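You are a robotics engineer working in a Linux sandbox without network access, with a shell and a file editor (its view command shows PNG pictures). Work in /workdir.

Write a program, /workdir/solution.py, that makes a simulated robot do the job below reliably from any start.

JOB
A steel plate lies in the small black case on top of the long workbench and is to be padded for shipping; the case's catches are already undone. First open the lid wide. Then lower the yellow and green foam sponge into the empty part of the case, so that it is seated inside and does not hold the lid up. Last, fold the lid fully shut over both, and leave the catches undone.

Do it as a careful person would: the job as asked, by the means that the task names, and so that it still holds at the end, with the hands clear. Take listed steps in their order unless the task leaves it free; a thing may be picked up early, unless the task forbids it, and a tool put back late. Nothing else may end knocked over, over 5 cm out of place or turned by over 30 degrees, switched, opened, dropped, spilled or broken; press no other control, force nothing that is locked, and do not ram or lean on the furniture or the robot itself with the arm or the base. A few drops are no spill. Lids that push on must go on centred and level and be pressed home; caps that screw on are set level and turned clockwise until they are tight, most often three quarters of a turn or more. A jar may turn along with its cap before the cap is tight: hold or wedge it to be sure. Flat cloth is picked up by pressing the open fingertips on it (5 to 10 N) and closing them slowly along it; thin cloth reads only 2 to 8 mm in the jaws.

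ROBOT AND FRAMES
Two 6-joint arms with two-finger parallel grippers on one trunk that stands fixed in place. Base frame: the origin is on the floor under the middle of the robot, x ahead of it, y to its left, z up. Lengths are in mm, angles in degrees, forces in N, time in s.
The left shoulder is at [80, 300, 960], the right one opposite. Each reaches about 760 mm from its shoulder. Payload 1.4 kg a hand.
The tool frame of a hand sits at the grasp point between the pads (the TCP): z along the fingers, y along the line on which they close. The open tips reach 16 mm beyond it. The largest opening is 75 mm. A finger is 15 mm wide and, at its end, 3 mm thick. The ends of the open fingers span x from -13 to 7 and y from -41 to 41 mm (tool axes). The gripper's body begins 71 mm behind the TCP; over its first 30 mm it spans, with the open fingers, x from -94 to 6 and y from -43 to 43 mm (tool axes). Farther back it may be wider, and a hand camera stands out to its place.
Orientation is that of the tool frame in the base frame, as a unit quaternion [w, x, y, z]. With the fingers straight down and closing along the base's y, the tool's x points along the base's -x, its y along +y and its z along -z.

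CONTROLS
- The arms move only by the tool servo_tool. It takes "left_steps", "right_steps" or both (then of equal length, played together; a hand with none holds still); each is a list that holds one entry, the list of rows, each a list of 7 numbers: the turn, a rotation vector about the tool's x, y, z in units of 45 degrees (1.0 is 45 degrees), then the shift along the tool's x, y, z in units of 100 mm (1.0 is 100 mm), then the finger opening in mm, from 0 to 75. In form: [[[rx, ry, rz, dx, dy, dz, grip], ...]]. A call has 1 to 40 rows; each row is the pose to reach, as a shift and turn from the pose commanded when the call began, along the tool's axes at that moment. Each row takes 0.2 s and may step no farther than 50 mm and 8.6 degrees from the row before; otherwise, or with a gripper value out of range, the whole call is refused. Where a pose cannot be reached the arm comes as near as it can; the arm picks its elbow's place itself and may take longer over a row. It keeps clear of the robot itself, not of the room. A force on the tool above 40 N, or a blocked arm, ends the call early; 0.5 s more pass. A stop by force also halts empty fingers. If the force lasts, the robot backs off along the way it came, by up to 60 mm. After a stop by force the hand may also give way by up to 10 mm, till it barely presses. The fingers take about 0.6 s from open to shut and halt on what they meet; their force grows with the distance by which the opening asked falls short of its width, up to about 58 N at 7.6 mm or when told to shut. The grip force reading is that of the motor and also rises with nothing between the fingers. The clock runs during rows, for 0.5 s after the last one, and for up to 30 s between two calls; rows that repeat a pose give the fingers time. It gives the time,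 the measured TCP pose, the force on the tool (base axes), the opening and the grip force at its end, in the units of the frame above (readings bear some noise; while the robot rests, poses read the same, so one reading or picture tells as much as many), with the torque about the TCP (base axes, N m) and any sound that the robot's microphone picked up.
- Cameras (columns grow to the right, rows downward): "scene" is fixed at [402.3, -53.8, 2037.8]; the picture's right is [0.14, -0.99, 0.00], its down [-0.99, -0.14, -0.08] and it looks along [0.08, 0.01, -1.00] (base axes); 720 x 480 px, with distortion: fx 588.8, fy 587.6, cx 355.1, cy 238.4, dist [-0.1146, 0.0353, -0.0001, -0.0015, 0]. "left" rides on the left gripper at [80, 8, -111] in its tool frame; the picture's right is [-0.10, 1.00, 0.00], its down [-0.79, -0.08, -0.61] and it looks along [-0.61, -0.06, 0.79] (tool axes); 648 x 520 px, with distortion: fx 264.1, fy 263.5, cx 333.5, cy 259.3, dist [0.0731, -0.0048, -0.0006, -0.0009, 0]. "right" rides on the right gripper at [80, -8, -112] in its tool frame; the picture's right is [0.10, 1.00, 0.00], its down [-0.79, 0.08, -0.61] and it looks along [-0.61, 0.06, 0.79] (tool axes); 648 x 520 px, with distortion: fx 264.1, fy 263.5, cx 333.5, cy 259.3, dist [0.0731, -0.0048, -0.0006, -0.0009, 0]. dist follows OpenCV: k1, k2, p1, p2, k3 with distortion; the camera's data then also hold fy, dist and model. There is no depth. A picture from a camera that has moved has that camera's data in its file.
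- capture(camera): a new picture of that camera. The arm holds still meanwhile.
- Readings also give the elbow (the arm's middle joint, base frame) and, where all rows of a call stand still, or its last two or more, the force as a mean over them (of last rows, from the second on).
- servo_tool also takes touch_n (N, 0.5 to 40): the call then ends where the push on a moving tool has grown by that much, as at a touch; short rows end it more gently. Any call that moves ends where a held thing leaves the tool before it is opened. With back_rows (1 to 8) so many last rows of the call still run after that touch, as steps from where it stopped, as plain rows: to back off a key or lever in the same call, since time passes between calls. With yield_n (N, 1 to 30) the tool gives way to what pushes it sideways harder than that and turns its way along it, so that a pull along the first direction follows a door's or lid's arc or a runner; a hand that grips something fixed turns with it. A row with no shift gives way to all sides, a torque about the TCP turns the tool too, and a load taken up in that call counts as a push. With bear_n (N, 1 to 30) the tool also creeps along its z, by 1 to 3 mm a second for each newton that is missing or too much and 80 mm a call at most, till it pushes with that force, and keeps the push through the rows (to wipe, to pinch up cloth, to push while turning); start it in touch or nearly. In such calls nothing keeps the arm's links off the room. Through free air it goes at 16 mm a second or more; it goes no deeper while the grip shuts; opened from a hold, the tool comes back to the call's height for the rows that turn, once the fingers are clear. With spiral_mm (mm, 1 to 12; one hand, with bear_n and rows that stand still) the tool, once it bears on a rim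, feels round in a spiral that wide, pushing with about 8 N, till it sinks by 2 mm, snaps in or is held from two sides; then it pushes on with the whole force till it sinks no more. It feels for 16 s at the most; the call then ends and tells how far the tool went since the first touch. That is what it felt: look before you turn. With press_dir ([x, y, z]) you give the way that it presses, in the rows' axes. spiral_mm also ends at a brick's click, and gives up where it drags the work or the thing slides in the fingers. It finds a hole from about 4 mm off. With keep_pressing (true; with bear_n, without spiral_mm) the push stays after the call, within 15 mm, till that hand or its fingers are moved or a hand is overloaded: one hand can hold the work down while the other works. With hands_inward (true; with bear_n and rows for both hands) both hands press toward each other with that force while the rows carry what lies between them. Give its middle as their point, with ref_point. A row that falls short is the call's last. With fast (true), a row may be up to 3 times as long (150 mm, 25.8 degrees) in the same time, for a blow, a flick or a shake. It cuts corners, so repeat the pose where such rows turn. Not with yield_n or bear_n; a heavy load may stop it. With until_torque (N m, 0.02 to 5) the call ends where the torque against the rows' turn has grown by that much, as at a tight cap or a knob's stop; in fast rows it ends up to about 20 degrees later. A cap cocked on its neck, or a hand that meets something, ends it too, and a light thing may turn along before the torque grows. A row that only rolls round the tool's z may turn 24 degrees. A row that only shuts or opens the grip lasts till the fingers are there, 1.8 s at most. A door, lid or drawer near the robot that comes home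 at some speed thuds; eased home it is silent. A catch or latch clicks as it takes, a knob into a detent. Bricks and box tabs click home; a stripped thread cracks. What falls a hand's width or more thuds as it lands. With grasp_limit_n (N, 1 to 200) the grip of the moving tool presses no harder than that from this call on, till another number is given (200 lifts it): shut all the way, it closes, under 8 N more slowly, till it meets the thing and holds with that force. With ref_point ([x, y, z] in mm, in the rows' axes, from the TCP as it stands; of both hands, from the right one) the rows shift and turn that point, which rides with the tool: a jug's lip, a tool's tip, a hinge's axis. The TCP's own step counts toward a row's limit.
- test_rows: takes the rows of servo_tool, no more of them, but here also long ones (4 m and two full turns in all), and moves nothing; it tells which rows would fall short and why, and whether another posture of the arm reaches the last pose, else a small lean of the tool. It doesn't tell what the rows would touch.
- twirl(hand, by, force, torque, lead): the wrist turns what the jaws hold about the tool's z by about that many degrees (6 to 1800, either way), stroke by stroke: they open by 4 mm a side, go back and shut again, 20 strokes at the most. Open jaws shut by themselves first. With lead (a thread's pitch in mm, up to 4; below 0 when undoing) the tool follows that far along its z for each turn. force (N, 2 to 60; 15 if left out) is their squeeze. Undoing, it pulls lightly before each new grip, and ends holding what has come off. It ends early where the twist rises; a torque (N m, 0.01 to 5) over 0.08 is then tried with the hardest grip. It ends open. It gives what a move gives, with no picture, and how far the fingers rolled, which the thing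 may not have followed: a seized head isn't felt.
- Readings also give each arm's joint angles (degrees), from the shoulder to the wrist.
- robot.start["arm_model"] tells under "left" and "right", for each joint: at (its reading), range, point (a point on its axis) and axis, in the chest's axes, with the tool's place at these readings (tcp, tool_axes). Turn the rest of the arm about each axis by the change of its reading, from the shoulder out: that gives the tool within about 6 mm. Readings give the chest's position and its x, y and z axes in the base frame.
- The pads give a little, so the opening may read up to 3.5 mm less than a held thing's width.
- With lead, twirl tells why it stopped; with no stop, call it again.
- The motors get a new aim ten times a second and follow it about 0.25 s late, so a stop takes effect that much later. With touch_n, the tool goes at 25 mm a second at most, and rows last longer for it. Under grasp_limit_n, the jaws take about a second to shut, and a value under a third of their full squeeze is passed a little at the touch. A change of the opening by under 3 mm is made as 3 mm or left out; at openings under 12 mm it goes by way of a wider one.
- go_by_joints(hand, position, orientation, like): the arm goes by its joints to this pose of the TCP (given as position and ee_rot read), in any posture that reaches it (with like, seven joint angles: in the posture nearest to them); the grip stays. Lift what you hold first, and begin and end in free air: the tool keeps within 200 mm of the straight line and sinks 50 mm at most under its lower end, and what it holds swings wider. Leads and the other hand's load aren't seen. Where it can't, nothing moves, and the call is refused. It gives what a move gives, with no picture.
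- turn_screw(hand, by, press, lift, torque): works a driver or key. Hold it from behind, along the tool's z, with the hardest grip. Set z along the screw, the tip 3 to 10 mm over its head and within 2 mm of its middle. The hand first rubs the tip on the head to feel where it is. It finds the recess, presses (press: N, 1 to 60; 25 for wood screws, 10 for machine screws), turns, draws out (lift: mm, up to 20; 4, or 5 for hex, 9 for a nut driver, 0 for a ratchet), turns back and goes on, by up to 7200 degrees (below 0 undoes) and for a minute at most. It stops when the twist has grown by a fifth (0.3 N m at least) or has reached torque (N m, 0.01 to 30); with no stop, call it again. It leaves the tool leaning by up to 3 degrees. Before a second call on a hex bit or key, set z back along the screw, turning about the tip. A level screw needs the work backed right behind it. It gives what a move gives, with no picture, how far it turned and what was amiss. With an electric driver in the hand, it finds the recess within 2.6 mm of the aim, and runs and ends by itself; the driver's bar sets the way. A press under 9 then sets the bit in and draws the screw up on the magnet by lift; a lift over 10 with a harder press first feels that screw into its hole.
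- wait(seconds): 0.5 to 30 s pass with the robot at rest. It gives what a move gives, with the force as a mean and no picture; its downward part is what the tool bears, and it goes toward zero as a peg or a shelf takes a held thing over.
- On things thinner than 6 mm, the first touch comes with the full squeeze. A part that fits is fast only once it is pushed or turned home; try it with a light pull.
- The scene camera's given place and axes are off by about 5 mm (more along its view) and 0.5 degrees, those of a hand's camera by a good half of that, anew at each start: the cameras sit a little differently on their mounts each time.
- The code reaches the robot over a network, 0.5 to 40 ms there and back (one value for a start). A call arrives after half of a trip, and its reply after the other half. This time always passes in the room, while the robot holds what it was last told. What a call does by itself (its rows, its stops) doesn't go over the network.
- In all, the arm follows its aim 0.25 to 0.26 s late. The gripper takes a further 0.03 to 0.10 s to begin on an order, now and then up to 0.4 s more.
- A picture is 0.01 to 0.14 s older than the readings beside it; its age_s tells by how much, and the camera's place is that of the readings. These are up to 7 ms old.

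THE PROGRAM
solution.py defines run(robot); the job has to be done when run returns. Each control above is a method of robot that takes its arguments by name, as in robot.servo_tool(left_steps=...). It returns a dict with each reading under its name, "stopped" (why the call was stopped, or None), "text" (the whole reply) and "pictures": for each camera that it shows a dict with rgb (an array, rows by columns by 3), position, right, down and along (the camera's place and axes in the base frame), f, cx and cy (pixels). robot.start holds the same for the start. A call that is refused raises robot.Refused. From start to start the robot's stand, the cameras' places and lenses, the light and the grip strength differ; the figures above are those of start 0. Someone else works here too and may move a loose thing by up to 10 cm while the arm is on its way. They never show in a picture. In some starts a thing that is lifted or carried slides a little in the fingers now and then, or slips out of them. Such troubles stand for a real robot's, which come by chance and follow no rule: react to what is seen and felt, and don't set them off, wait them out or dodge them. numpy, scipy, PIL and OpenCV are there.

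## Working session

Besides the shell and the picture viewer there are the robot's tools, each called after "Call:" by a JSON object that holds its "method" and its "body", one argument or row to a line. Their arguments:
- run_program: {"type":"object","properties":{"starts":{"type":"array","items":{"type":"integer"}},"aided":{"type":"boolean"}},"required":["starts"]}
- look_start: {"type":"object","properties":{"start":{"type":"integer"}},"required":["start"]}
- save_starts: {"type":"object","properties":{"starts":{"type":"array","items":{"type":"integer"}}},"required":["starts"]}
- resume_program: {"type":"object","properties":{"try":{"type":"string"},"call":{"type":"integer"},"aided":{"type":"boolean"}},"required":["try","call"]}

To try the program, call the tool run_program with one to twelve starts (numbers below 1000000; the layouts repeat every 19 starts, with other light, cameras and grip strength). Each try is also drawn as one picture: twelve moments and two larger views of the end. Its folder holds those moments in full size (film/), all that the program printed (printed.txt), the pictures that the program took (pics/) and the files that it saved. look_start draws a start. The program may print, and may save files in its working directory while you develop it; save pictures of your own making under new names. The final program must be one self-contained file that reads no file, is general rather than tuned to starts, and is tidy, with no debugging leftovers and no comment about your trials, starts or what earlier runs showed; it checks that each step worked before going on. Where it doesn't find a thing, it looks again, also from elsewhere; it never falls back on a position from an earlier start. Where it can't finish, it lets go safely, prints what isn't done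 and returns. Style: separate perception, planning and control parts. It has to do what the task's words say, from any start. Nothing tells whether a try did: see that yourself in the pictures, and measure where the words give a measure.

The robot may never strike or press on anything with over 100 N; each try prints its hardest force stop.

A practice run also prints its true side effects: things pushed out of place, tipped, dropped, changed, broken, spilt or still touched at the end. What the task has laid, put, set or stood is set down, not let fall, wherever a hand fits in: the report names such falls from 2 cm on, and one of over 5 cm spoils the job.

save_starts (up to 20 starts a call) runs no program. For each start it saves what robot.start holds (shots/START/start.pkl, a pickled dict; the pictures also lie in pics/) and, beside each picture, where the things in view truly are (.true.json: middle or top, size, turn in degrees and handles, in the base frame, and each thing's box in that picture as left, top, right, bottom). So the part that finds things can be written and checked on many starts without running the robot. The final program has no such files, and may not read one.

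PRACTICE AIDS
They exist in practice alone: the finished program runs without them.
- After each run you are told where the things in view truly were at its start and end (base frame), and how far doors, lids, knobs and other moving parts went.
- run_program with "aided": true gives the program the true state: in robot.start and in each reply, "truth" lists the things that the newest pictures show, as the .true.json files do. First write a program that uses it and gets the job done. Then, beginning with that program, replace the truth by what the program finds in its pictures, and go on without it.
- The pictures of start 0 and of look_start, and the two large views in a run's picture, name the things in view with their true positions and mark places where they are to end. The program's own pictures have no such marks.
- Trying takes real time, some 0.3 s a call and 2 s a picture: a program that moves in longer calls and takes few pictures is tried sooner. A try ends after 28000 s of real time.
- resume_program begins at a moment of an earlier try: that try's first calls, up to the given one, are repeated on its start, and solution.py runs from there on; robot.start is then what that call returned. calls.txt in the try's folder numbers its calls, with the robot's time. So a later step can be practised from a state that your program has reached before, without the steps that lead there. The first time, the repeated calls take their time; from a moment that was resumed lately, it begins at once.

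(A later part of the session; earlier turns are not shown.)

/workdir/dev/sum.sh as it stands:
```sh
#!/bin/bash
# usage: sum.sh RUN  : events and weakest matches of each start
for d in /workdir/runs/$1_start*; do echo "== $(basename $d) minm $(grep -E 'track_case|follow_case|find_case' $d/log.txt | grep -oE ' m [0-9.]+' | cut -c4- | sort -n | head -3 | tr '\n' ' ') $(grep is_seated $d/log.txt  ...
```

Call:
{"method": "run_program", "body": {
  "starts": [6,9,10,11,12,13,14,15],
  "aided": true
}}

```text
start 6: the program ran to its end; ended at 153 s after 86 calls; force stops 0; side effects: none; picture: runs/018_start6/film.png
truly, at the start (base frame, mm): small socket case lid middle [580.0, -70.0, 969.0], turned to -0.0 degrees (shut 0.0, open 105.0); sponge middle [470.0, 140.0, 936.0]; oily rag middle [518.0, 280.0, 924.0], its own corners [[613.0, 382.0, 923.0], [417.0, 376.0, 925.0], [422.0, 179.0, 924.0], [619.0, 182.0, 923.0]], 100% lying open; small socket case right catch middle [428.0, 4.0, 953.0], turned to 80.0 degrees (shut 0.0, open 80.0); bench mat middle [492.0, -601.0, 920.0], its own corners [[624.0, -347.0, 923.0], [376.0, -347.0, 903.0], [377.0, -847.0, 892.0], [617.0, -848.0, 923.0]], 96% lying open; small socket case middle [571.0, -53.0, 939.0], turned -152.0 degrees; small socket case left catch middle [603.0, 97.0, 953.0], turned to 80.0 degrees (shut 0.0, open 80.0); nailer case left catch middle [546.0, -181.0, 540.0], turned to -0.0 degrees (shut 0.0, open 80.0); nailer case right catch middle [546.0, -459.0, 540.0], turned to -0.0 degrees (shut 0.0, open 80.0)
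truly, at the end (base frame, mm): small socket case lid middle [580.0, -70.0, 969.0], turned to -0.0 degrees (shut 0.0, open 105.0); sponge middle [498.0, -60.0, 941.0]; small socket case top [580.0, -70.0, 925.0], turned -152.0 degrees; oily rag middle [518.0, 280.0, 924.0], its own corners [[613.0, 382.0, 923.0], [417.0, 376.0, 925.0], [422.0, 179.0, 924.0], [619.0, 182.0, 923.0]], 100% lying open; bench mat middle [492.0, -601.0, 920.0], its own corners [[624.0, -347.0, 923.0], [376.0, -347.0, 903.0], [377.0, -847.0, 892.0], [617.0, -848.0, 923.0]], 96% lying open; small socket case right catch middle [428.0, 4.0, 953.0], turned to 80.0 degrees (shut 0.0, open 80.0)
truly, parts that move: small socket case lid turns from 0 (shut) to 105 (open) degrees: -0 at the start, -0 to 105 on the way, -0 at the end; small socket case right catch turns from 0 (shut) to 80 (open) degrees: 80 at the start, 80 to 80 on the way, 80 at the end; small socket case left catch turns from 0 (shut) to 80 (open) degrees: 80 at the start, 80 to 80 on the way, 80 at the end; nailer case left catch turns from 0 (shut) to 80 (open) degrees: -0 at the start, -0 to -0 on the way, -0 at the end; nailer case right catch turns from 0 (shut) to 80 (open) degrees: -0 at the start, -0 to -0 on the way, -0 at the end; palm sander switch turns from 0 (shut) to 50 (open) degrees: -0 at the start, -0 to -0 on the way, -0 at the end

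start 9: the program ran to its end; ended at 182 s after 98 calls; force stops 0; side effects: none; picture: runs/018_start9/film.png
truly, at the start (base frame, mm): small socket case lid middle [580.0, -70.0, 969.0], turned to -0.0 degrees (shut 0.0, open 105.0); sponge middle [470.0, 140.0, 936.0]; oily rag middle [518.0, 280.0, 924.0], its own corners [[613.0, 382.0, 923.0], [417.0, 376.0, 925.0], [422.0, 179.0, 924.0], [619.0, 182.0, 923.0]], 100% lying open; small socket case right catch middle [428.0, 4.0, 953.0], turned to 80.0 degrees (shut 0.0, open 80.0); bench mat middle [492.0, -601.0, 920.0], its own corners [[624.0, -347.0, 923.0], [376.0, -347.0, 903.0], [377.0, -847.0, 892.0], [617.0, -848.0, 923.0]], 96% lying open; small socket case middle [571.0, -53.0, 939.0], turned -152.0 degrees; small socket case left catch middle [603.0, 97.0, 953.0], turned to 80.0 degrees (shut 0.0, open 80.0); steel plate middle [641.0, -38.0, 931.0], turned -62.0 degrees; nailer case left catch middle [546.0, -181.0, 540.0], turned to -0.0 degrees (shut 0.0, open 80.0); nailer case right catch middle [546.0, -459.0, 540.0], turned to -0.0 degrees (shut 0.0, open 80.0)
truly, at the end (base frame, mm): small socket case lid middle [580.0, -70.0, 969.0], turned to -0.0 degrees (shut 0.0, open 105.0); sponge middle [521.0, -74.0, 941.0]; small socket case top [580.0, -70.0, 925.0], turned -152.0 degrees; oily rag middle [518.0, 280.0, 924.0], its own corners [[613.0, 382.0, 923.0], [417.0, 376.0, 925.0], [422.0, 179.0, 924.0], [619.0, 182.0, 923.0]], 100% lying open; bench mat middle [492.0, -601.0, 920.0], its own corners [[624.0, -347.0, 923.0], [376.0, -347.0, 903.0], [377.0, -847.0, 892.0], [617.0, -848.0, 923.0]], 96% lying open; small socket case right catch middle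 [428.0, 4.0, 953.0], turned to 80.0 degrees (shut 0.0, open 80.0)
truly, parts that move: small socket case lid turns from 0 (shut) to 105 (open) degrees: -0 at the start, -0 to 105 on the way, -0 at the end; small socket case right catch turns from 0 (shut) to 80 (open) degrees: 80 at the start, 80 to 80 on the way, 80 at the end; small socket case left catch turns from 0 (shut) to 80 (open) degrees: 80 at the start, 80 to 80 on the way, 80 at the end; nailer case left catch turns from 0 (shut) to 80 (open) degrees: -0 at the start, -0 to -0 on the way, -0 at the end; nailer case right catch turns from 0 (shut) to 80 (open) degrees: -0 at the start, -0 to -0 on the way, -0 at the end; palm sander switch turns from 0 (shut) to 50 (open) degrees: -0 at the start, -0 to -0 on the way, -0 at the end
Starting the step over: the right hand can't reach its goal.
Starting the step over: the right hand can't reach its goal.

start 10: the program ran to its end; ended at 149 s after 88 calls; force stops 0; side effects: none; picture: runs/018_start10/film.png
truly, at the start (base frame, mm): small socket case lid middle [580.0, -120.0, 969.0], turned to -0.0 degrees (shut 0.0, open 105.0); sponge middle [470.0, 90.0, 936.0]; oily rag middle [518.0, 230.0, 924.0], its own corners [[613.0, 332.0, 923.0], [417.0, 326.0, 925.0], [422.0, 129.0, 924.0], [619.0, 132.0, 923.0]], 100% lying open; small socket case right catch middle [428.0, -46.0, 953.0], turned to 80.0 degrees (shut 0.0, open 80.0); small socket case middle [571.0, -103.0, 939.0], turned -152.0 degrees; small socket case left catch middle [603.0, 47.0, 953.0], turned to 80.0 degrees (shut 0.0, open 80.0); bench mat middle [492.0, -651.0, 920.0], its own corners [[624.0, -397.0, 923.0], [376.0, -397.0, 903.0], [377.0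, -897.0, 892.0], [617.0, -898.0, 923.0]], 96% lying open; steel plate middle [641.0, -88.0, 931.0], turned -62.0 degrees; nailer case left catch middle [546.0, -231.0, 540.0], turned to -0.0 degrees (shut 0.0, open 80.0)
truly, at the end (base frame, mm): small socket case lid middle [580.0, -120.0, 969.0], turned to -0.0 degrees (shut 0.0, open 105.0); sponge middle [510.0, -124.0, 941.0]; small socket case top [580.0, -120.0, 925.0], turned -152.0 degrees; oily rag middle [518.0, 230.0, 924.0], its own corners [[613.0, 332.0, 923.0], [417.0, 326.0, 925.0], [422.0, 129.0, 924.0], [619.0, 132.0, 923.0]], 100% lying open; bench mat middle [492.0, -651.0, 920.0], its own corners [[624.0, -397.0, 923.0], [376.0, -397.0, 903.0], [377.0, -897.0, 892.0], [617.0, -898.0, 923.0]], 96% lying open; small socket case right catch middle [428.0, -46.0, 953.0], turned to 80.0 degrees (shut 0.0, open 80.0); small socket case middle [571.0, -103.0, 939.0], turned -152.0 degrees; palm sander middle [540.0, 746.0, 998.0], turned 20.0 degrees; sander pad middle [551.0, 721.0, 930.0], turned to 0.0 degrees (shut 0.0, open 360.0)
truly, parts that move: small socket case lid turns from 0 (shut) to 105 (open) degrees: -0 at the start, -0 to 105 on the way, -0 at the end; small socket case right catch turns from 0 (shut) to 80 (open) degrees: 80 at the start, 80 to 80 on the way, 80 at the end; small socket case left catch turns from 0 (shut) to 80 (open) degrees: 80 at the start, 80 to 80 on the way, 80 at the end; nailer case left catch turns from 0 (shut) to 80 (open) degrees: -0 at the start, -0 to -0 on the way, -0 at the end; sander pad turns from 0 (shut) to 360 (open) degrees: 0 at the start, 0 to 0 on the way, 0 at the end; palm sander switch turns from 0 (shut) to 50 (open) degrees: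 -0 at the start, -0 to -0 on the way, -0 at the end

start 11: the program ran to its end; ended at 163 s after 88 calls; force stops 0; side effects: none; picture: runs/018_start11/film.png
truly, at the start (base frame, mm): small socket case lid middle [530.0, -20.0, 969.0], turned to -0.0 degrees (shut 0.0, open 105.0); sponge middle [420.0, 190.0, 936.0]; oily rag middle [468.0, 330.0, 924.0], its own corners [[563.0, 432.0, 923.0], [367.0, 426.0, 925.0], [372.0, 229.0, 924.0], [569.0, 232.0, 923.0]], 100% lying open; bench mat middle [442.0, -551.0, 920.0], its own corners [[574.0, -297.0, 923.0], [326.0, -297.0, 903.0], [327.0, -797.0, 892.0], [567.0, -798.0, 923.0]], 96% lying open; small socket case right catch middle [378.0, 54.0, 953.0], turned to 80.0 degrees (shut 0.0, open 80.0); small socket case left catch middle [553.0, 147.0, 953.0], turned to 80.0 degrees (shut 0.0, open 80.0); small socket case middle [521.0, -3.0, 939.0], turned -152.0 degrees; steel plate middle [591.0, 12.0, 931.0], turned -62.0 degrees; paper cut list middle [710.0, 360.0, 920.0], its own corners [[787.0, 519.0, 920.0], [575.0, 474.0, 920.0], [633.0, 201.0, 920.0], [845.0, 246.0, 920.0]], 100% lying open
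truly, at the end (base frame, mm): small socket case lid middle [530.0, -20.0, 969.0], turned to -0.0 degrees (shut 0.0, open 105.0); sponge middle [458.0, -35.0, 941.0]; small socket case top [530.0, -20.0, 925.0], turned -152.0 degrees; oily rag middle [468.0, 330.0, 924.0], its own corners [[563.0, 432.0, 923.0], [367.0, 426.0, 925.0], [372.0, 229.0, 924.0], [569.0, 232.0, 923.0]], 100% lying open; bench mat middle [442.0, -551.0, 920.0], its own corners [[574.0, -297.0, 923.0], [326.0, -297.0, 903.0], [327.0, -797.0, 892.0], [567.0, -798.0, 923.0]], 96% lying open; small socket case right catch middle [378.0, 54.0, 953.0], turned to 80.0 degrees (shut 0.0, open 80.0); small socket case left catch middle [553.0, 147.0, 953.0], turned to 80.0 degrees (shut 0.0, open 80.0); palm sander switch middle [520.0, 764.0, 1022.0], turned to -0.0 degrees (shut 0.0, open 50.0)
truly, parts that move: small socket case lid turns from 0 (shut) to 105 (open) degrees: -0 at the start, -0 to 105 on the way, -0 at the end; small socket case right catch turns from 0 (shut) to 80 (open) degrees: 80 at the start, 80 to 80 on the way, 80 at the end; small socket case left catch turns from 0 (shut) to 80 (open) degrees: 80 at the start, 80 to 80 on the way, 80 at the end; palm sander switch turns from 0 (shut) to 50 (open) degrees: -0 at the start, -0 to -0 on the way, -0 at the end

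start 12: the program ran to its end; ended at 150 s after 88 calls; force stops 0; side effects: none; picture: runs/018_start12/film.png
truly, at the start (base frame, mm): small socket case lid middle [580.0, -120.0, 969.0], turned to -0.0 degrees (shut 0.0, open 105.0); sponge middle [470.0, 90.0, 936.0]; oily rag middle [518.0, 230.0, 924.0], its own corners [[613.0, 332.0, 923.0], [417.0, 326.0, 925.0], [422.0, 129.0, 924.0], [619.0, 132.0, 923.0]], 100% lying open; small socket case right catch middle [428.0, -46.0, 953.0], turned to 80.0 degrees (shut 0.0, open 80.0); small socket case middle [571.0, -103.0, 939.0], turned -152.0 degrees; bench mat middle [492.0, -651.0, 920.0], its own corners [[624.0, -397.0, 923.0], [376.0, -397.0, 903.0], [377.0, -897.0, 892.0], [617.0, -898.0, 923.0]], 96% lying open; small socket case left catch middle [603.0, 47.0, 953.0], turned to 80.0 degrees (shut 0.0, open 80.0); nailer case left catch middle [546.0, -231.0, 540.0], turned to -0.0 degrees (shut 0.0, open 80.0)
truly, at the end (base frame, mm): small socket case lid middle [580.0, -120.0, 969.0], turned to -0.0 degrees (shut 0.0, open 105.0); sponge middle [516.0, -132.0, 941.0]; small socket case top [580.0, -120.0, 925.0], turned -152.0 degrees; oily rag middle [518.0, 230.0, 924.0], its own corners [[613.0, 332.0, 923.0], [417.0, 326.0, 925.0], [422.0, 129.0, 924.0], [619.0, 132.0, 923.0]], 100% lying open; bench mat middle [492.0, -651.0, 920.0], its own corners [[624.0, -397.0, 923.0], [376.0, -397.0, 903.0], [377.0, -897.0, 892.0], [617.0, -898.0, 923.0]], 96% lying open; small socket case right catch middle [428.0, -46.0, 953.0], turned to 80.0 degrees (shut 0.0, open 80.0); palm sander switch middle [570.0, 664.0, 1022.0], turned to -0.0 degrees (shut 0.0,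 open 50.0); small socket case middle [571.0, -103.0, 939.0], turned -152.0 degrees; palm sander middle [540.0, 746.0, 998.0], turned 20.0 degrees; sander pad middle [551.0, 721.0, 930.0], turned to 0.0 degrees (shut 0.0, open 360.0)
truly, parts that move: small socket case lid turns from 0 (shut) to 105 (open) degrees: -0 at the start, -0 to 105 on the way, -0 at the end; small socket case right catch turns from 0 (shut) to 80 (open) degrees: 80 at the start, 80 to 80 on the way, 80 at the end; small socket case left catch turns from 0 (shut) to 80 (open) degrees: 80 at the start, 80 to 80 on the way, 80 at the end; nailer case left catch turns from 0 (shut) to 80 (open) degrees: -0 at the start, -0 to -0 on the way, -0 at the end; palm sander switch turns from 0 (shut) to 50 (open) degrees: -0 at the start, -0 to -0 on the way, -0 at the end; sander pad turns from 0 (shut) to 360 (open) degrees: 0 at the start, 0 to 0 on the way, 0 at the end

start 13: the program ran to its end; ended at 161 s after 86 calls; force stops 0; side effects: none; picture: runs/018_start13/film.png
truly, at the start (base frame, mm): small socket case lid middle [530.0, -20.0, 969.0], turned to -0.0 degrees (shut 0.0, open 105.0); sponge middle [420.0, 190.0, 936.0]; oily rag middle [468.0, 330.0, 924.0], its own corners [[563.0, 432.0, 923.0], [367.0, 426.0, 925.0], [372.0, 229.0, 924.0], [569.0, 232.0, 923.0]], 100% lying open; bench mat middle [442.0, -551.0, 920.0], its own corners [[574.0, -297.0, 923.0], [326.0, -297.0, 903.0], [327.0, -797.0, 892.0], [567.0, -798.0, 923.0]], 96% lying open; small socket case right catch middle [378.0, 54.0, 953.0], turned to 80.0 degrees (shut 0.0, open 80.0); small socket case left catch middle [553.0, 147.0, 953.0], turned to 80.0 degrees (shut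 0.0, open 80.0); small socket case middle [521.0, -3.0, 939.0], turned -152.0 degrees; paper cut list middle [710.0, 360.0, 920.0], its own corners [[787.0, 519.0, 920.0], [575.0, 474.0, 920.0], [633.0, 201.0, 920.0], [845.0, 246.0, 920.0]], 100% lying open
truly, at the end (base frame, mm): small socket case lid middle [530.0, -20.0, 969.0], turned to -0.0 degrees (shut 0.0, open 105.0); sponge middle [461.0, -38.0, 941.0]; small socket case top [530.0, -20.0, 925.0], turned -152.0 degrees; oily rag middle [468.0, 330.0, 924.0], its own corners [[563.0, 432.0, 923.0], [367.0, 426.0, 925.0], [372.0, 229.0, 924.0], [569.0, 232.0, 923.0]], 100% lying open; bench mat middle [442.0, -551.0, 920.0], its own corners [[574.0, -297.0, 923.0], [326.0, -297.0, 903.0], [327.0, -797.0, 892.0], [567.0, -798.0, 923.0]], 96% lying open; small socket case right catch middle [378.0, 54.0, 953.0], turned to 80.0 degrees (shut 0.0, open 80.0); small socket case left catch middle [553.0, 147.0, 953.0], turned to 80.0 degrees (shut 0.0, open 80.0)
truly, parts that move: small socket case lid turns from 0 (shut) to 105 (open) degrees: -0 at the start, -0 to 105 on the way, -0 at the end; small socket case right catch turns from 0 (shut) to 80 (open) degrees: 80 at the start, 80 to 80 on the way, 80 at the end; small socket case left catch turns from 0 (shut) to 80 (open) degrees: 80 at the start, 80 to 80 on the way, 80 at the end; palm sander switch turns from 0 (shut) to 50 (open) degrees: -0 at the start, -0 to -0 on the way, -0 at the end

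start 14: the program ran to its end; ended at 280 s after 133 calls; force stops 0; side effects: none; picture: runs/018_start14/film.png
truly, at the start (base frame, mm): small socket case lid middle [530.0, -20.0, 969.0], turned to -0.0 degrees (shut 0.0, open 105.0); sponge middle [420.0, 190.0, 936.0]; oily rag middle [468.0, 330.0, 924.0], its own corners [[563.0, 432.0, 923.0], [367.0, 426.0, 925.0], [372.0, 229.0, 924.0], [569.0, 232.0, 923.0]], 100% lying open; bench mat middle [442.0, -551.0, 920.0], its own corners [[574.0, -297.0, 923.0], [326.0, -297.0, 903.0], [327.0, -797.0, 892.0], [567.0, -798.0, 923.0]], 96% lying open; small socket case right catch middle [378.0, 54.0, 953.0], turned to 80.0 degrees (shut 0.0, open 80.0); small socket case left catch middle [553.0, 147.0, 953.0], turned to 80.0 degrees (shut 0.0, open 80.0); small socket case middle [521.0, -3.0, 939.0], turned -152.0 degrees; paper cut list middle [710.0, 360.0, 920.0], its own corners [[787.0, 519.0, 920.0], [575.0, 474.0, 920.0], [633.0, 201.0, 920.0], [845.0, 246.0, 920.0]], 100% lying open
truly, at the end (base frame, mm): small socket case lid middle [530.0, -20.0, 969.0], turned to -0.0 degrees (shut 0.0, open 105.0); sponge middle [462.0, -9.0, 941.0]; small socket case top [530.0, -20.0, 925.0], turned -152.0 degrees; oily rag middle [468.0, 330.0, 924.0], its own corners [[563.0, 432.0, 923.0], [367.0, 426.0, 925.0], [372.0, 229.0, 924.0], [569.0, 232.0, 923.0]], 100% lying open; bench mat middle [442.0, -551.0, 920.0], its own corners [[574.0, -297.0, 923.0], [326.0, -297.0, 903.0], [327.0, -797.0, 892.0], [567.0, -798.0, 923.0]], 96% lying open; small socket case right catch middle [378.0, 54.0, 953.0], turned to 80.0 degrees (shut 0.0, open 80.0); small socket case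 left catch middle [553.0, 147.0, 953.0], turned to 80.0 degrees (shut 0.0, open 80.0); paper cut list middle [710.0, 360.0, 920.0], its own corners [[787.0, 519.0, 920.0], [575.0, 474.0, 920.0], [633.0, 201.0, 920.0], [845.0, 246.0, 920.0]], 100% lying open
truly, parts that move: small socket case lid turns from 0 (shut) to 105 (open) degrees: -0 at the start, -0 to 105 on the way, -0 at the end; small socket case right catch turns from 0 (shut) to 80 (open) degrees: 80 at the start, 80 to 80 on the way, 80 at the end; small socket case left catch turns from 0 (shut) to 80 (open) degrees: 80 at the start, 80 to 80 on the way, 80 at the end; palm sander switch turns from 0 (shut) to 50 (open) degrees: -0 at the start, -0 to -0 on the way, -0 at the end
Starting the step over: the lid is not raised.
Starting the step over: the lid is not raised.

start 15: the program ran to its end; ended at 145 s after 86 calls; force stops 0; side effects: none; picture: runs/018_start15/film.png
truly, at the start (base frame, mm): small socket case lid middle [530.0, -20.0, 969.0], turned to -0.0 degrees (shut 0.0, open 105.0); sponge middle [420.0, 190.0, 936.0]; oily rag middle [468.0, 330.0, 924.0], its own corners [[563.0, 432.0, 923.0], [367.0, 426.0, 925.0], [372.0, 229.0, 924.0], [569.0, 232.0, 923.0]], 100% lying open; bench mat middle [442.0, -551.0, 920.0], its own corners [[574.0, -297.0, 923.0], [326.0, -297.0, 903.0], [327.0, -797.0, 892.0], [567.0, -798.0, 923.0]], 96% lying open; small socket case right catch middle [378.0, 54.0, 953.0], turned to 80.0 degrees (shut 0.0, open 80.0); small socket case left catch middle [553.0, 147.0, 953.0], turned to 80.0 degrees (shut 0.0, open 80.0); small socket case middle [521.0, -3.0, 939.0], turned -152.0 degrees; paper cut list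 middle [710.0, 360.0, 920.0], its own corners [[787.0, 519.0, 920.0], [575.0, 474.0, 920.0], [633.0, 201.0, 920.0], [845.0, 246.0, 920.0]], 100% lying open
truly, at the end (base frame, mm): small socket case lid middle [530.0, -20.0, 969.0], turned to -0.0 degrees (shut 0.0, open 105.0); sponge middle [470.0, -21.0, 941.0]; small socket case top [530.0, -20.0, 925.0], turned -152.0 degrees; oily rag middle [468.0, 330.0, 924.0], its own corners [[563.0, 432.0, 923.0], [367.0, 426.0, 925.0], [372.0, 229.0, 924.0], [569.0, 232.0, 923.0]], 100% lying open; bench mat middle [442.0, -551.0, 920.0], its own corners [[574.0, -297.0, 923.0], [326.0, -297.0, 903.0], [327.0, -797.0, 892.0], [567.0, -798.0, 923.0]], 96% lying open; small socket case right catch middle [378.0, 54.0, 953.0], turned to 80.0 degrees (shut 0.0, open 80.0); small socket case left catch middle [553.0, 147.0, 953.0], turned to 80.0 degrees (shut 0.0, open 80.0); palm sander switch middle [520.0, 764.0, 1022.0], turned to -0.0 degrees (shut 0.0, open 50.0)
truly, parts that move: small socket case lid turns from 0 (shut) to 105 (open) degrees: -0 at the start, -0 to 105 on the way, -0 at the end; small socket case right catch turns from 0 (shut) to 80 (open) degrees: 80 at the start, 80 to 80 on the way, 80 at the end; small socket case left catch turns from 0 (shut) to 80 (open) degrees: 80 at the start, 80 to 80 on the way, 80 at the end; palm sander switch turns from 0 (shut) to 50 (open) degrees: -0 at the start, -0 to -0 on the way, -0 at the end
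```

```bash
cd /workdir; dev/sum.sh 018
```

```text
== 018_start10 minm 0.90 0.92 0.92      is_seated True [-59.7 141.9 -16. ] held  [337.5 218.1] [336.1 214.9] [335.8 215.4]
== 018_start11 minm 0.79 0.82 0.90      is_seated True [-67.9 127.6 -16. ] held  [331.  214.9] [329.4 212. ] [329.1 213.2]
!! #1 left hand out of reach, approached as far as the arm can row 1 (row 1: joint 4 at its end (1 is at the shoulder); short by 8.0 mm and 0.0 degrees)
!! #4 right hand out of reach, approached as far as the arm can row 1 (row 1: joint 4 at its end (1 is at the shoulder); short by 8.0 mm and 0.0 degrees)
== 018_start12 minm 0.90 0.91 0.92      is_seated True [-61.7 128.7 -16. ] held  [332.2 217.1] [330.3 210.6] [330.4 211.8]
== 018_start13 minm 0.69 0.75 0.88      is_seated True [-67.9 126.7 -16. ] held  [333.3 219.2] [331.6 216.5] [331.5 217. ]
!! #1 left hand out of reach, approached as far as the arm can row 1 (row 1: joint 4 at its end (1 is at the shoulder); short by 9.0 mm and 0.0 degrees)
!! #4 right hand out of reach, approached as far as the arm can row 1 (row 1: joint 4 at its end (1 is at the shoulder); short by 7.0 mm and 0.0 degrees)
== 018_start14 minm 0.68 0.72 0.72      is_seated True [-54.6 148.6 -16. ] held  [324.7 218.3] [323.1 215.2] [322.6 215.7]
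!! #1 left hand out of reach, approached as far as the arm can row 1 (row 1: joint 4 at its end (1 is at the shoulder); short by 7.0 mm and 0.0 degrees)
!! #4 right hand out of reach, approached as far as the arm can row 1 (row 1: joint 4 at its end (1 is at the shoulder); short by 8.0 mm and 0.0 degrees)
!! Starting the step over: the lid is not raised.
== 018_start15 minm 0.89 0.91 0.91      is_seated True [-49.1 137.7 -16. ] held  [322.1 213.7] [320.8 210.3] [320.7 211.1]
!! #1 left hand out of reach, approached as far as the arm can row 1 (row 1: joint 4 at its end (1 is at the shoulder); short by 6.0 mm and 0.0 degrees)
!! #4 right hand out of reach, approached as far as the arm can row 1 (row 1: joint 4 at its end (1 is at the shoulder); short by 7.0 mm and 0.0 degrees)
== 018_start6 minm 0.89 0.90 0.90      is_seated True [-65.6 158.7 -16. ] held  [331.6 237.6] [330.1 230. ] [330.4 230.8]
!! #81 heard thud
== 018_start9 minm 0.66 0.67 0.92      is_seated True [-56.6 134.6 -16. ] held  [332.8 204.9] [330.8 201.8] [330.9 203.2]
!! #10 right hand out of reach, approached as far as the arm can row 13 (row 13: the arm would meet the robot's body; short by 4.0 mm and 1.0 degrees)
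!! Starting the step over: the right hand can't reach its goal.
!! #11 right hand out of reach, approached as far as the arm can row 1 (row 1: the arm would meet the robot's body; short by 9.0 mm and 0.0 degrees)
!! #15 right hand out of reach, approached as far as the arm can row 14 (row 14: the arm would meet the robot's body; short by 12.0 mm and 6.0 degrees)
!! Starting the step over: the right hand can't reach its goal.
!! #16 right hand out of reach, approached as far as the arm can row 1 (row 1: the arm would meet the robot's body; short by 10.0 mm and 0.0 degrees)
    follow_case None
```

```bash
cd /workdir; ls; ls dev; wc -l dev/[a-e]_*.py dev/z_dbg.py; cat dev/a_geom.py dev/b_shapes.py
```

```text
__pycache__
dev
pics
runs
shots
solution.py
start0
a_geom.py
b_percep.py
b_shapes.py
c_chain.py
c_plan.py
d_ctrl.py
e1.py
e10.py
e11.py
e2.py
e3.py
e4.py
e5.py
e6.py
e7.py
e8.py
e9.py
e_job.py
lib0.py
lib1.py
lib2.py
mk.sh
mkd.sh
mont.py
ov.py
p.sh
per0.py
shp.py
sum.sh
t1.py
t10.py
t11.py
t12.py
t13.py
t14.py
t15.py
t16.py
t2.py
t3.py
t4.py
t5.py
t6.py
t7.py
t8.py
t9.py
u1.py
u10.py
u11.py
u12.py
u2.py
u3.py
u4.py
u5.py
u6.py
u7.py
u8.py
u9.py
v1
x1.py
z_dbg.py
   66 dev/a_geom.py
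  311 dev/b_percep.py
   99 dev/b_shapes.py
   54 dev/c_chain.py
   69 dev/c_plan.py
  114 dev/d_ctrl.py
  235 dev/e_job.py
   64 dev/z_dbg.py
 1012 total
"""Opens the small case, beds the sponge in its empty part and shuts the lid again.

Lengths are in mm, angles in degrees, forces in N. Poses are 4 x 4 matrices.
The case's frame lies in the middle of its hinge: x along the hinge, y toward the handle, z up.
"""
from collections import namedtuple
from contextlib import suppress
from itertools import product

import cv2
import numpy as np
from scipy.spatial import ConvexHull
from scipy.spatial.transform import Rotation

# ======================================================================================
# Geometry
# ======================================================================================

X, Y, Z = np.eye(3)
inverse = np.linalg.inv
norm = np.linalg.norm


def unit(vector):
    return np.asarray(vector, float) / norm(vector)


def frame(axes=np.eye(3), origin=(0, 0, 0)):
    pose = np.eye(4)
    pose[:3, :3], pose[:3, 3] = axes, origin
    return pose


def shift(x, y, z):
    return frame(origin=(x, y, z))


def turn(axis, degrees):
    return frame(cv2.Rodrigues(np.asarray(axis, float) * np.radians(degrees))[0])


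def turn_vector(pose):
    return np.degrees(Rotation.from_matrix(pose[:3, :3]).as_rotvec())


def apply(pose, points):
    return np.asarray(points, float) @ pose[:3, :3].T + pose[:3, 3]


def blend(start, end, share):
    """The pose that lies this share of the way from start to end."""
    step = inverse(start) @ end
    return start @ shift(*share * step[:3, 3]) @ turn(turn_vector(step), share)


def raised(pose, height):
    return shift(0, 0, height) @ pose


def heading(direction):
    return np.degrees(np.arctan2(direction[1], direction[0]))


def aim(azimuth, tilt, roll=0.0):
    """Fingers that lean from straight down by tilt toward azimuth, rolled about their own axis."""
    return turn(Z, azimuth) @ turn(Y, 180 - tilt) @ turn(Z, roll)


class Solid:
    """A convex body, given by its corners."""

    def __init__(self, corners):
        self.corners = np.array(corners, float)
        hull = ConvexHull(self.corners)
        self.planes = hull.equations
        self.edges = np.array([(face, other, *np.delete(hull.simplices[face], i))
                               for face, others in enumerate(hull.neighbors)
                               for i, other in enumerate(others) if face < other])

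    def outline(self, pose, eye, pitch):
        """Points along the silhouette seen from eye, pitch radians apart, and the outward direction at each."""
        eye = apply(inverse(pose), eye)
        facing = self.planes[:, :3] @ eye + self.planes[:, 3] > 0
        rim = self.edges[facing[self.edges[:, 0]] != facing[self.edges[:, 1]]]
        points, normals = [np.zeros((0, 3))], [np.zeros((0, 3))]
        for a, b in zip(self.corners[rim[:, 2]], self.corners[rim[:, 3]]):
            count = int(norm(unit(a - eye) - unit(b - eye)) / pitch + 0.6)
            if count:
                normal = unit(np.cross(a - eye, b - eye))
                share = (np.arange(count) + 0.5) / count
                share = share * norm(a - eye) / (share * norm(a - eye) + (1 - share) * norm(b - eye))
                points.append(a + share[:, None] * (b - a))
                normals.append(np.tile(normal * np.sign(normal @ (a - self.corners.mean(0))), (count, 1)))
        return apply(pose, np.vstack(points)), np.vstack(normals) @ pose[:3, :3].T

    def covers(self, pose, eye, points, margin=0.0):
        """For each point, whether the line of sight to it passes through this body."""
        eye = apply(inverse(pose), eye)
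        slope = (apply(inverse(pose), points) - eye) @ self.planes[:, :3].T
        cut = (margin - self.planes[:, :3] @ eye - self.planes[:, 3]) / np.where(abs(slope) < 1e-9, 1e-9, slope)
        return np.where(slope < 0, cut, 0).max(1) < np.where(slope >= 0, cut, 1e9).min(1)

    def gap(self, pose, points):
        """About how far the nearest of the points stays off this body; below 0 if one is inside."""
        return (apply(inverse(pose), points) @ self.planes[:, :3].T + self.planes[:, 3]).max(1).min()

    def wires(self):
        """Points along the edges."""
        return np.linspace(self.corners[self.edges[:, 2]], self.corners[self.edges[:, 3]], 6).reshape(-1, 3)


def box(xs, ys, zs):
    return Solid([(x, y, z) for x in xs for y in ys for z in zs])


def slab(xs, ys, radius, profile):
    """A plate with rounded corners; profile lists the inset and the height of its layers."""
    middles = [(xs[1] - radius, ys[1] - radius), (xs[0] + radius, ys[1] - radius),
               (xs[0] + radius, ys[0] + radius), (xs[1] - radius, ys[0] + radius)]
    return Solid([(x + (radius - inset) * np.cos(angle), y + (radius - inset) * np.sin(angle), height)
                  for quarter, (x, y) in enumerate(middles)
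                  for angle in np.radians(90 * quarter + np.linspace(0, 90, 4))
                  for inset, height in profile])


# ======================================================================================
# The things and the hand
# ======================================================================================

HALF_WIDTH, DEPTH = 150.0, 220.0  # of the case
LID_THICKNESS, BASE_HEIGHT, INNER_HEIGHT = 22.0, 38.0, 33.0
LID_WIDE_OPEN = 105.0
RIM_HEIGHT = 958.0  # over the floor, on a workbench; the pictures refine it
LID = slab((-HALF_WIDTH, HALF_WIDTH), (0.5, DEPTH - 0.5), 14.5,
           [(8, 2.3), (2.3, 4.6), (0, 10.3), (0, 13.5), (2.6, 19.9), (9, 22.5)])
BASE = slab((-HALF_WIDTH, HALF_WIDTH), (1, DEPTH - 1), 19.5, [(3, -BASE_HEIGHT), (0, 3 - BASE_HEIGHT), (0, 0)])
HANDLE = Solid([(x, 247.5 + 5.8 * np.cos(angle), -15 + 7.8 * np.sin(angle))
                for x in (-50, 50) for angle in np.radians(np.arange(0, 360, 45))])
FITTINGS = ([box((x - 9, x + 9), (219, 256), (-22, -7)) for x in (-56, 56)]  # the handle's bends
            + [box((x - 20, x + 20), (219, 262), (-12, 14)) for x in (-99, 99)])  # the undone catches
WALL, PLATE_THICKNESS = 5.0, 12.0
WALLS = ([box((x, x + WALL), (0, DEPTH), (-BASE_HEIGHT, 0)) for x in (-HALF_WIDTH, HALF_WIDTH - WALL)]
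         + [box((-HALF_WIDTH, HALF_WIDTH), (y, y + WALL), (-BASE_HEIGHT, 0)) for y in (0, DEPTH - WALL)])

SPONGE_HALF = np.array([46.5, 31.5, 16.0])
SPONGE = slab((-46.5, 46.5), (-31.5, 31.5), 7, [(2, -16), (0, -14), (0, 16.5)])

FULL_OPENING, TIP_REACH = 75.0, 16.0
FINGER_SECTIONS = [(16, -4.7, 2.8), (10, -11.2, 3.0), (-8, -24.4, 6.8), (-45, -47.5, 21.4)]  # z, least x, thickness
FINGER_HALVES = [Solid([(x, y, z) for z, back, thickness in sections for x in (back, 5.7) for y in (0, thickness)])
                 for sections in (FINGER_SECTIONS[:3], FINGER_SECTIONS[2:])]
FINGER_ROOT = box((-70, 9), (-1, 35), (-70, -43))
HAND_BODY = [box((-95, 6), (-70, 70), (-110, -66)), box((-85, 0), (-40, 40), (-200, -100))]
HAND_CAMERA = box((0, 95), (-10, 26), (-127, -96))


def hand_parts(pose, opening):
    """The ends of the fingers, and the rest of the hand."""
    sides = [pose @ np.diag([1, side, 1, 1]) @ shift(0, opening / 2, 0) for side in (-1, 1)]
    return ([(half, side) for side in sides for half in FINGER_HALVES],
            [(FINGER_ROOT, side) for side in sides] + [(part, pose) for part in HAND_BODY])


def case_parts(pose, lid_angle):
    return [(BASE, pose), (HANDLE, pose), (LID, pose @ turn(X, lid_angle))]
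```

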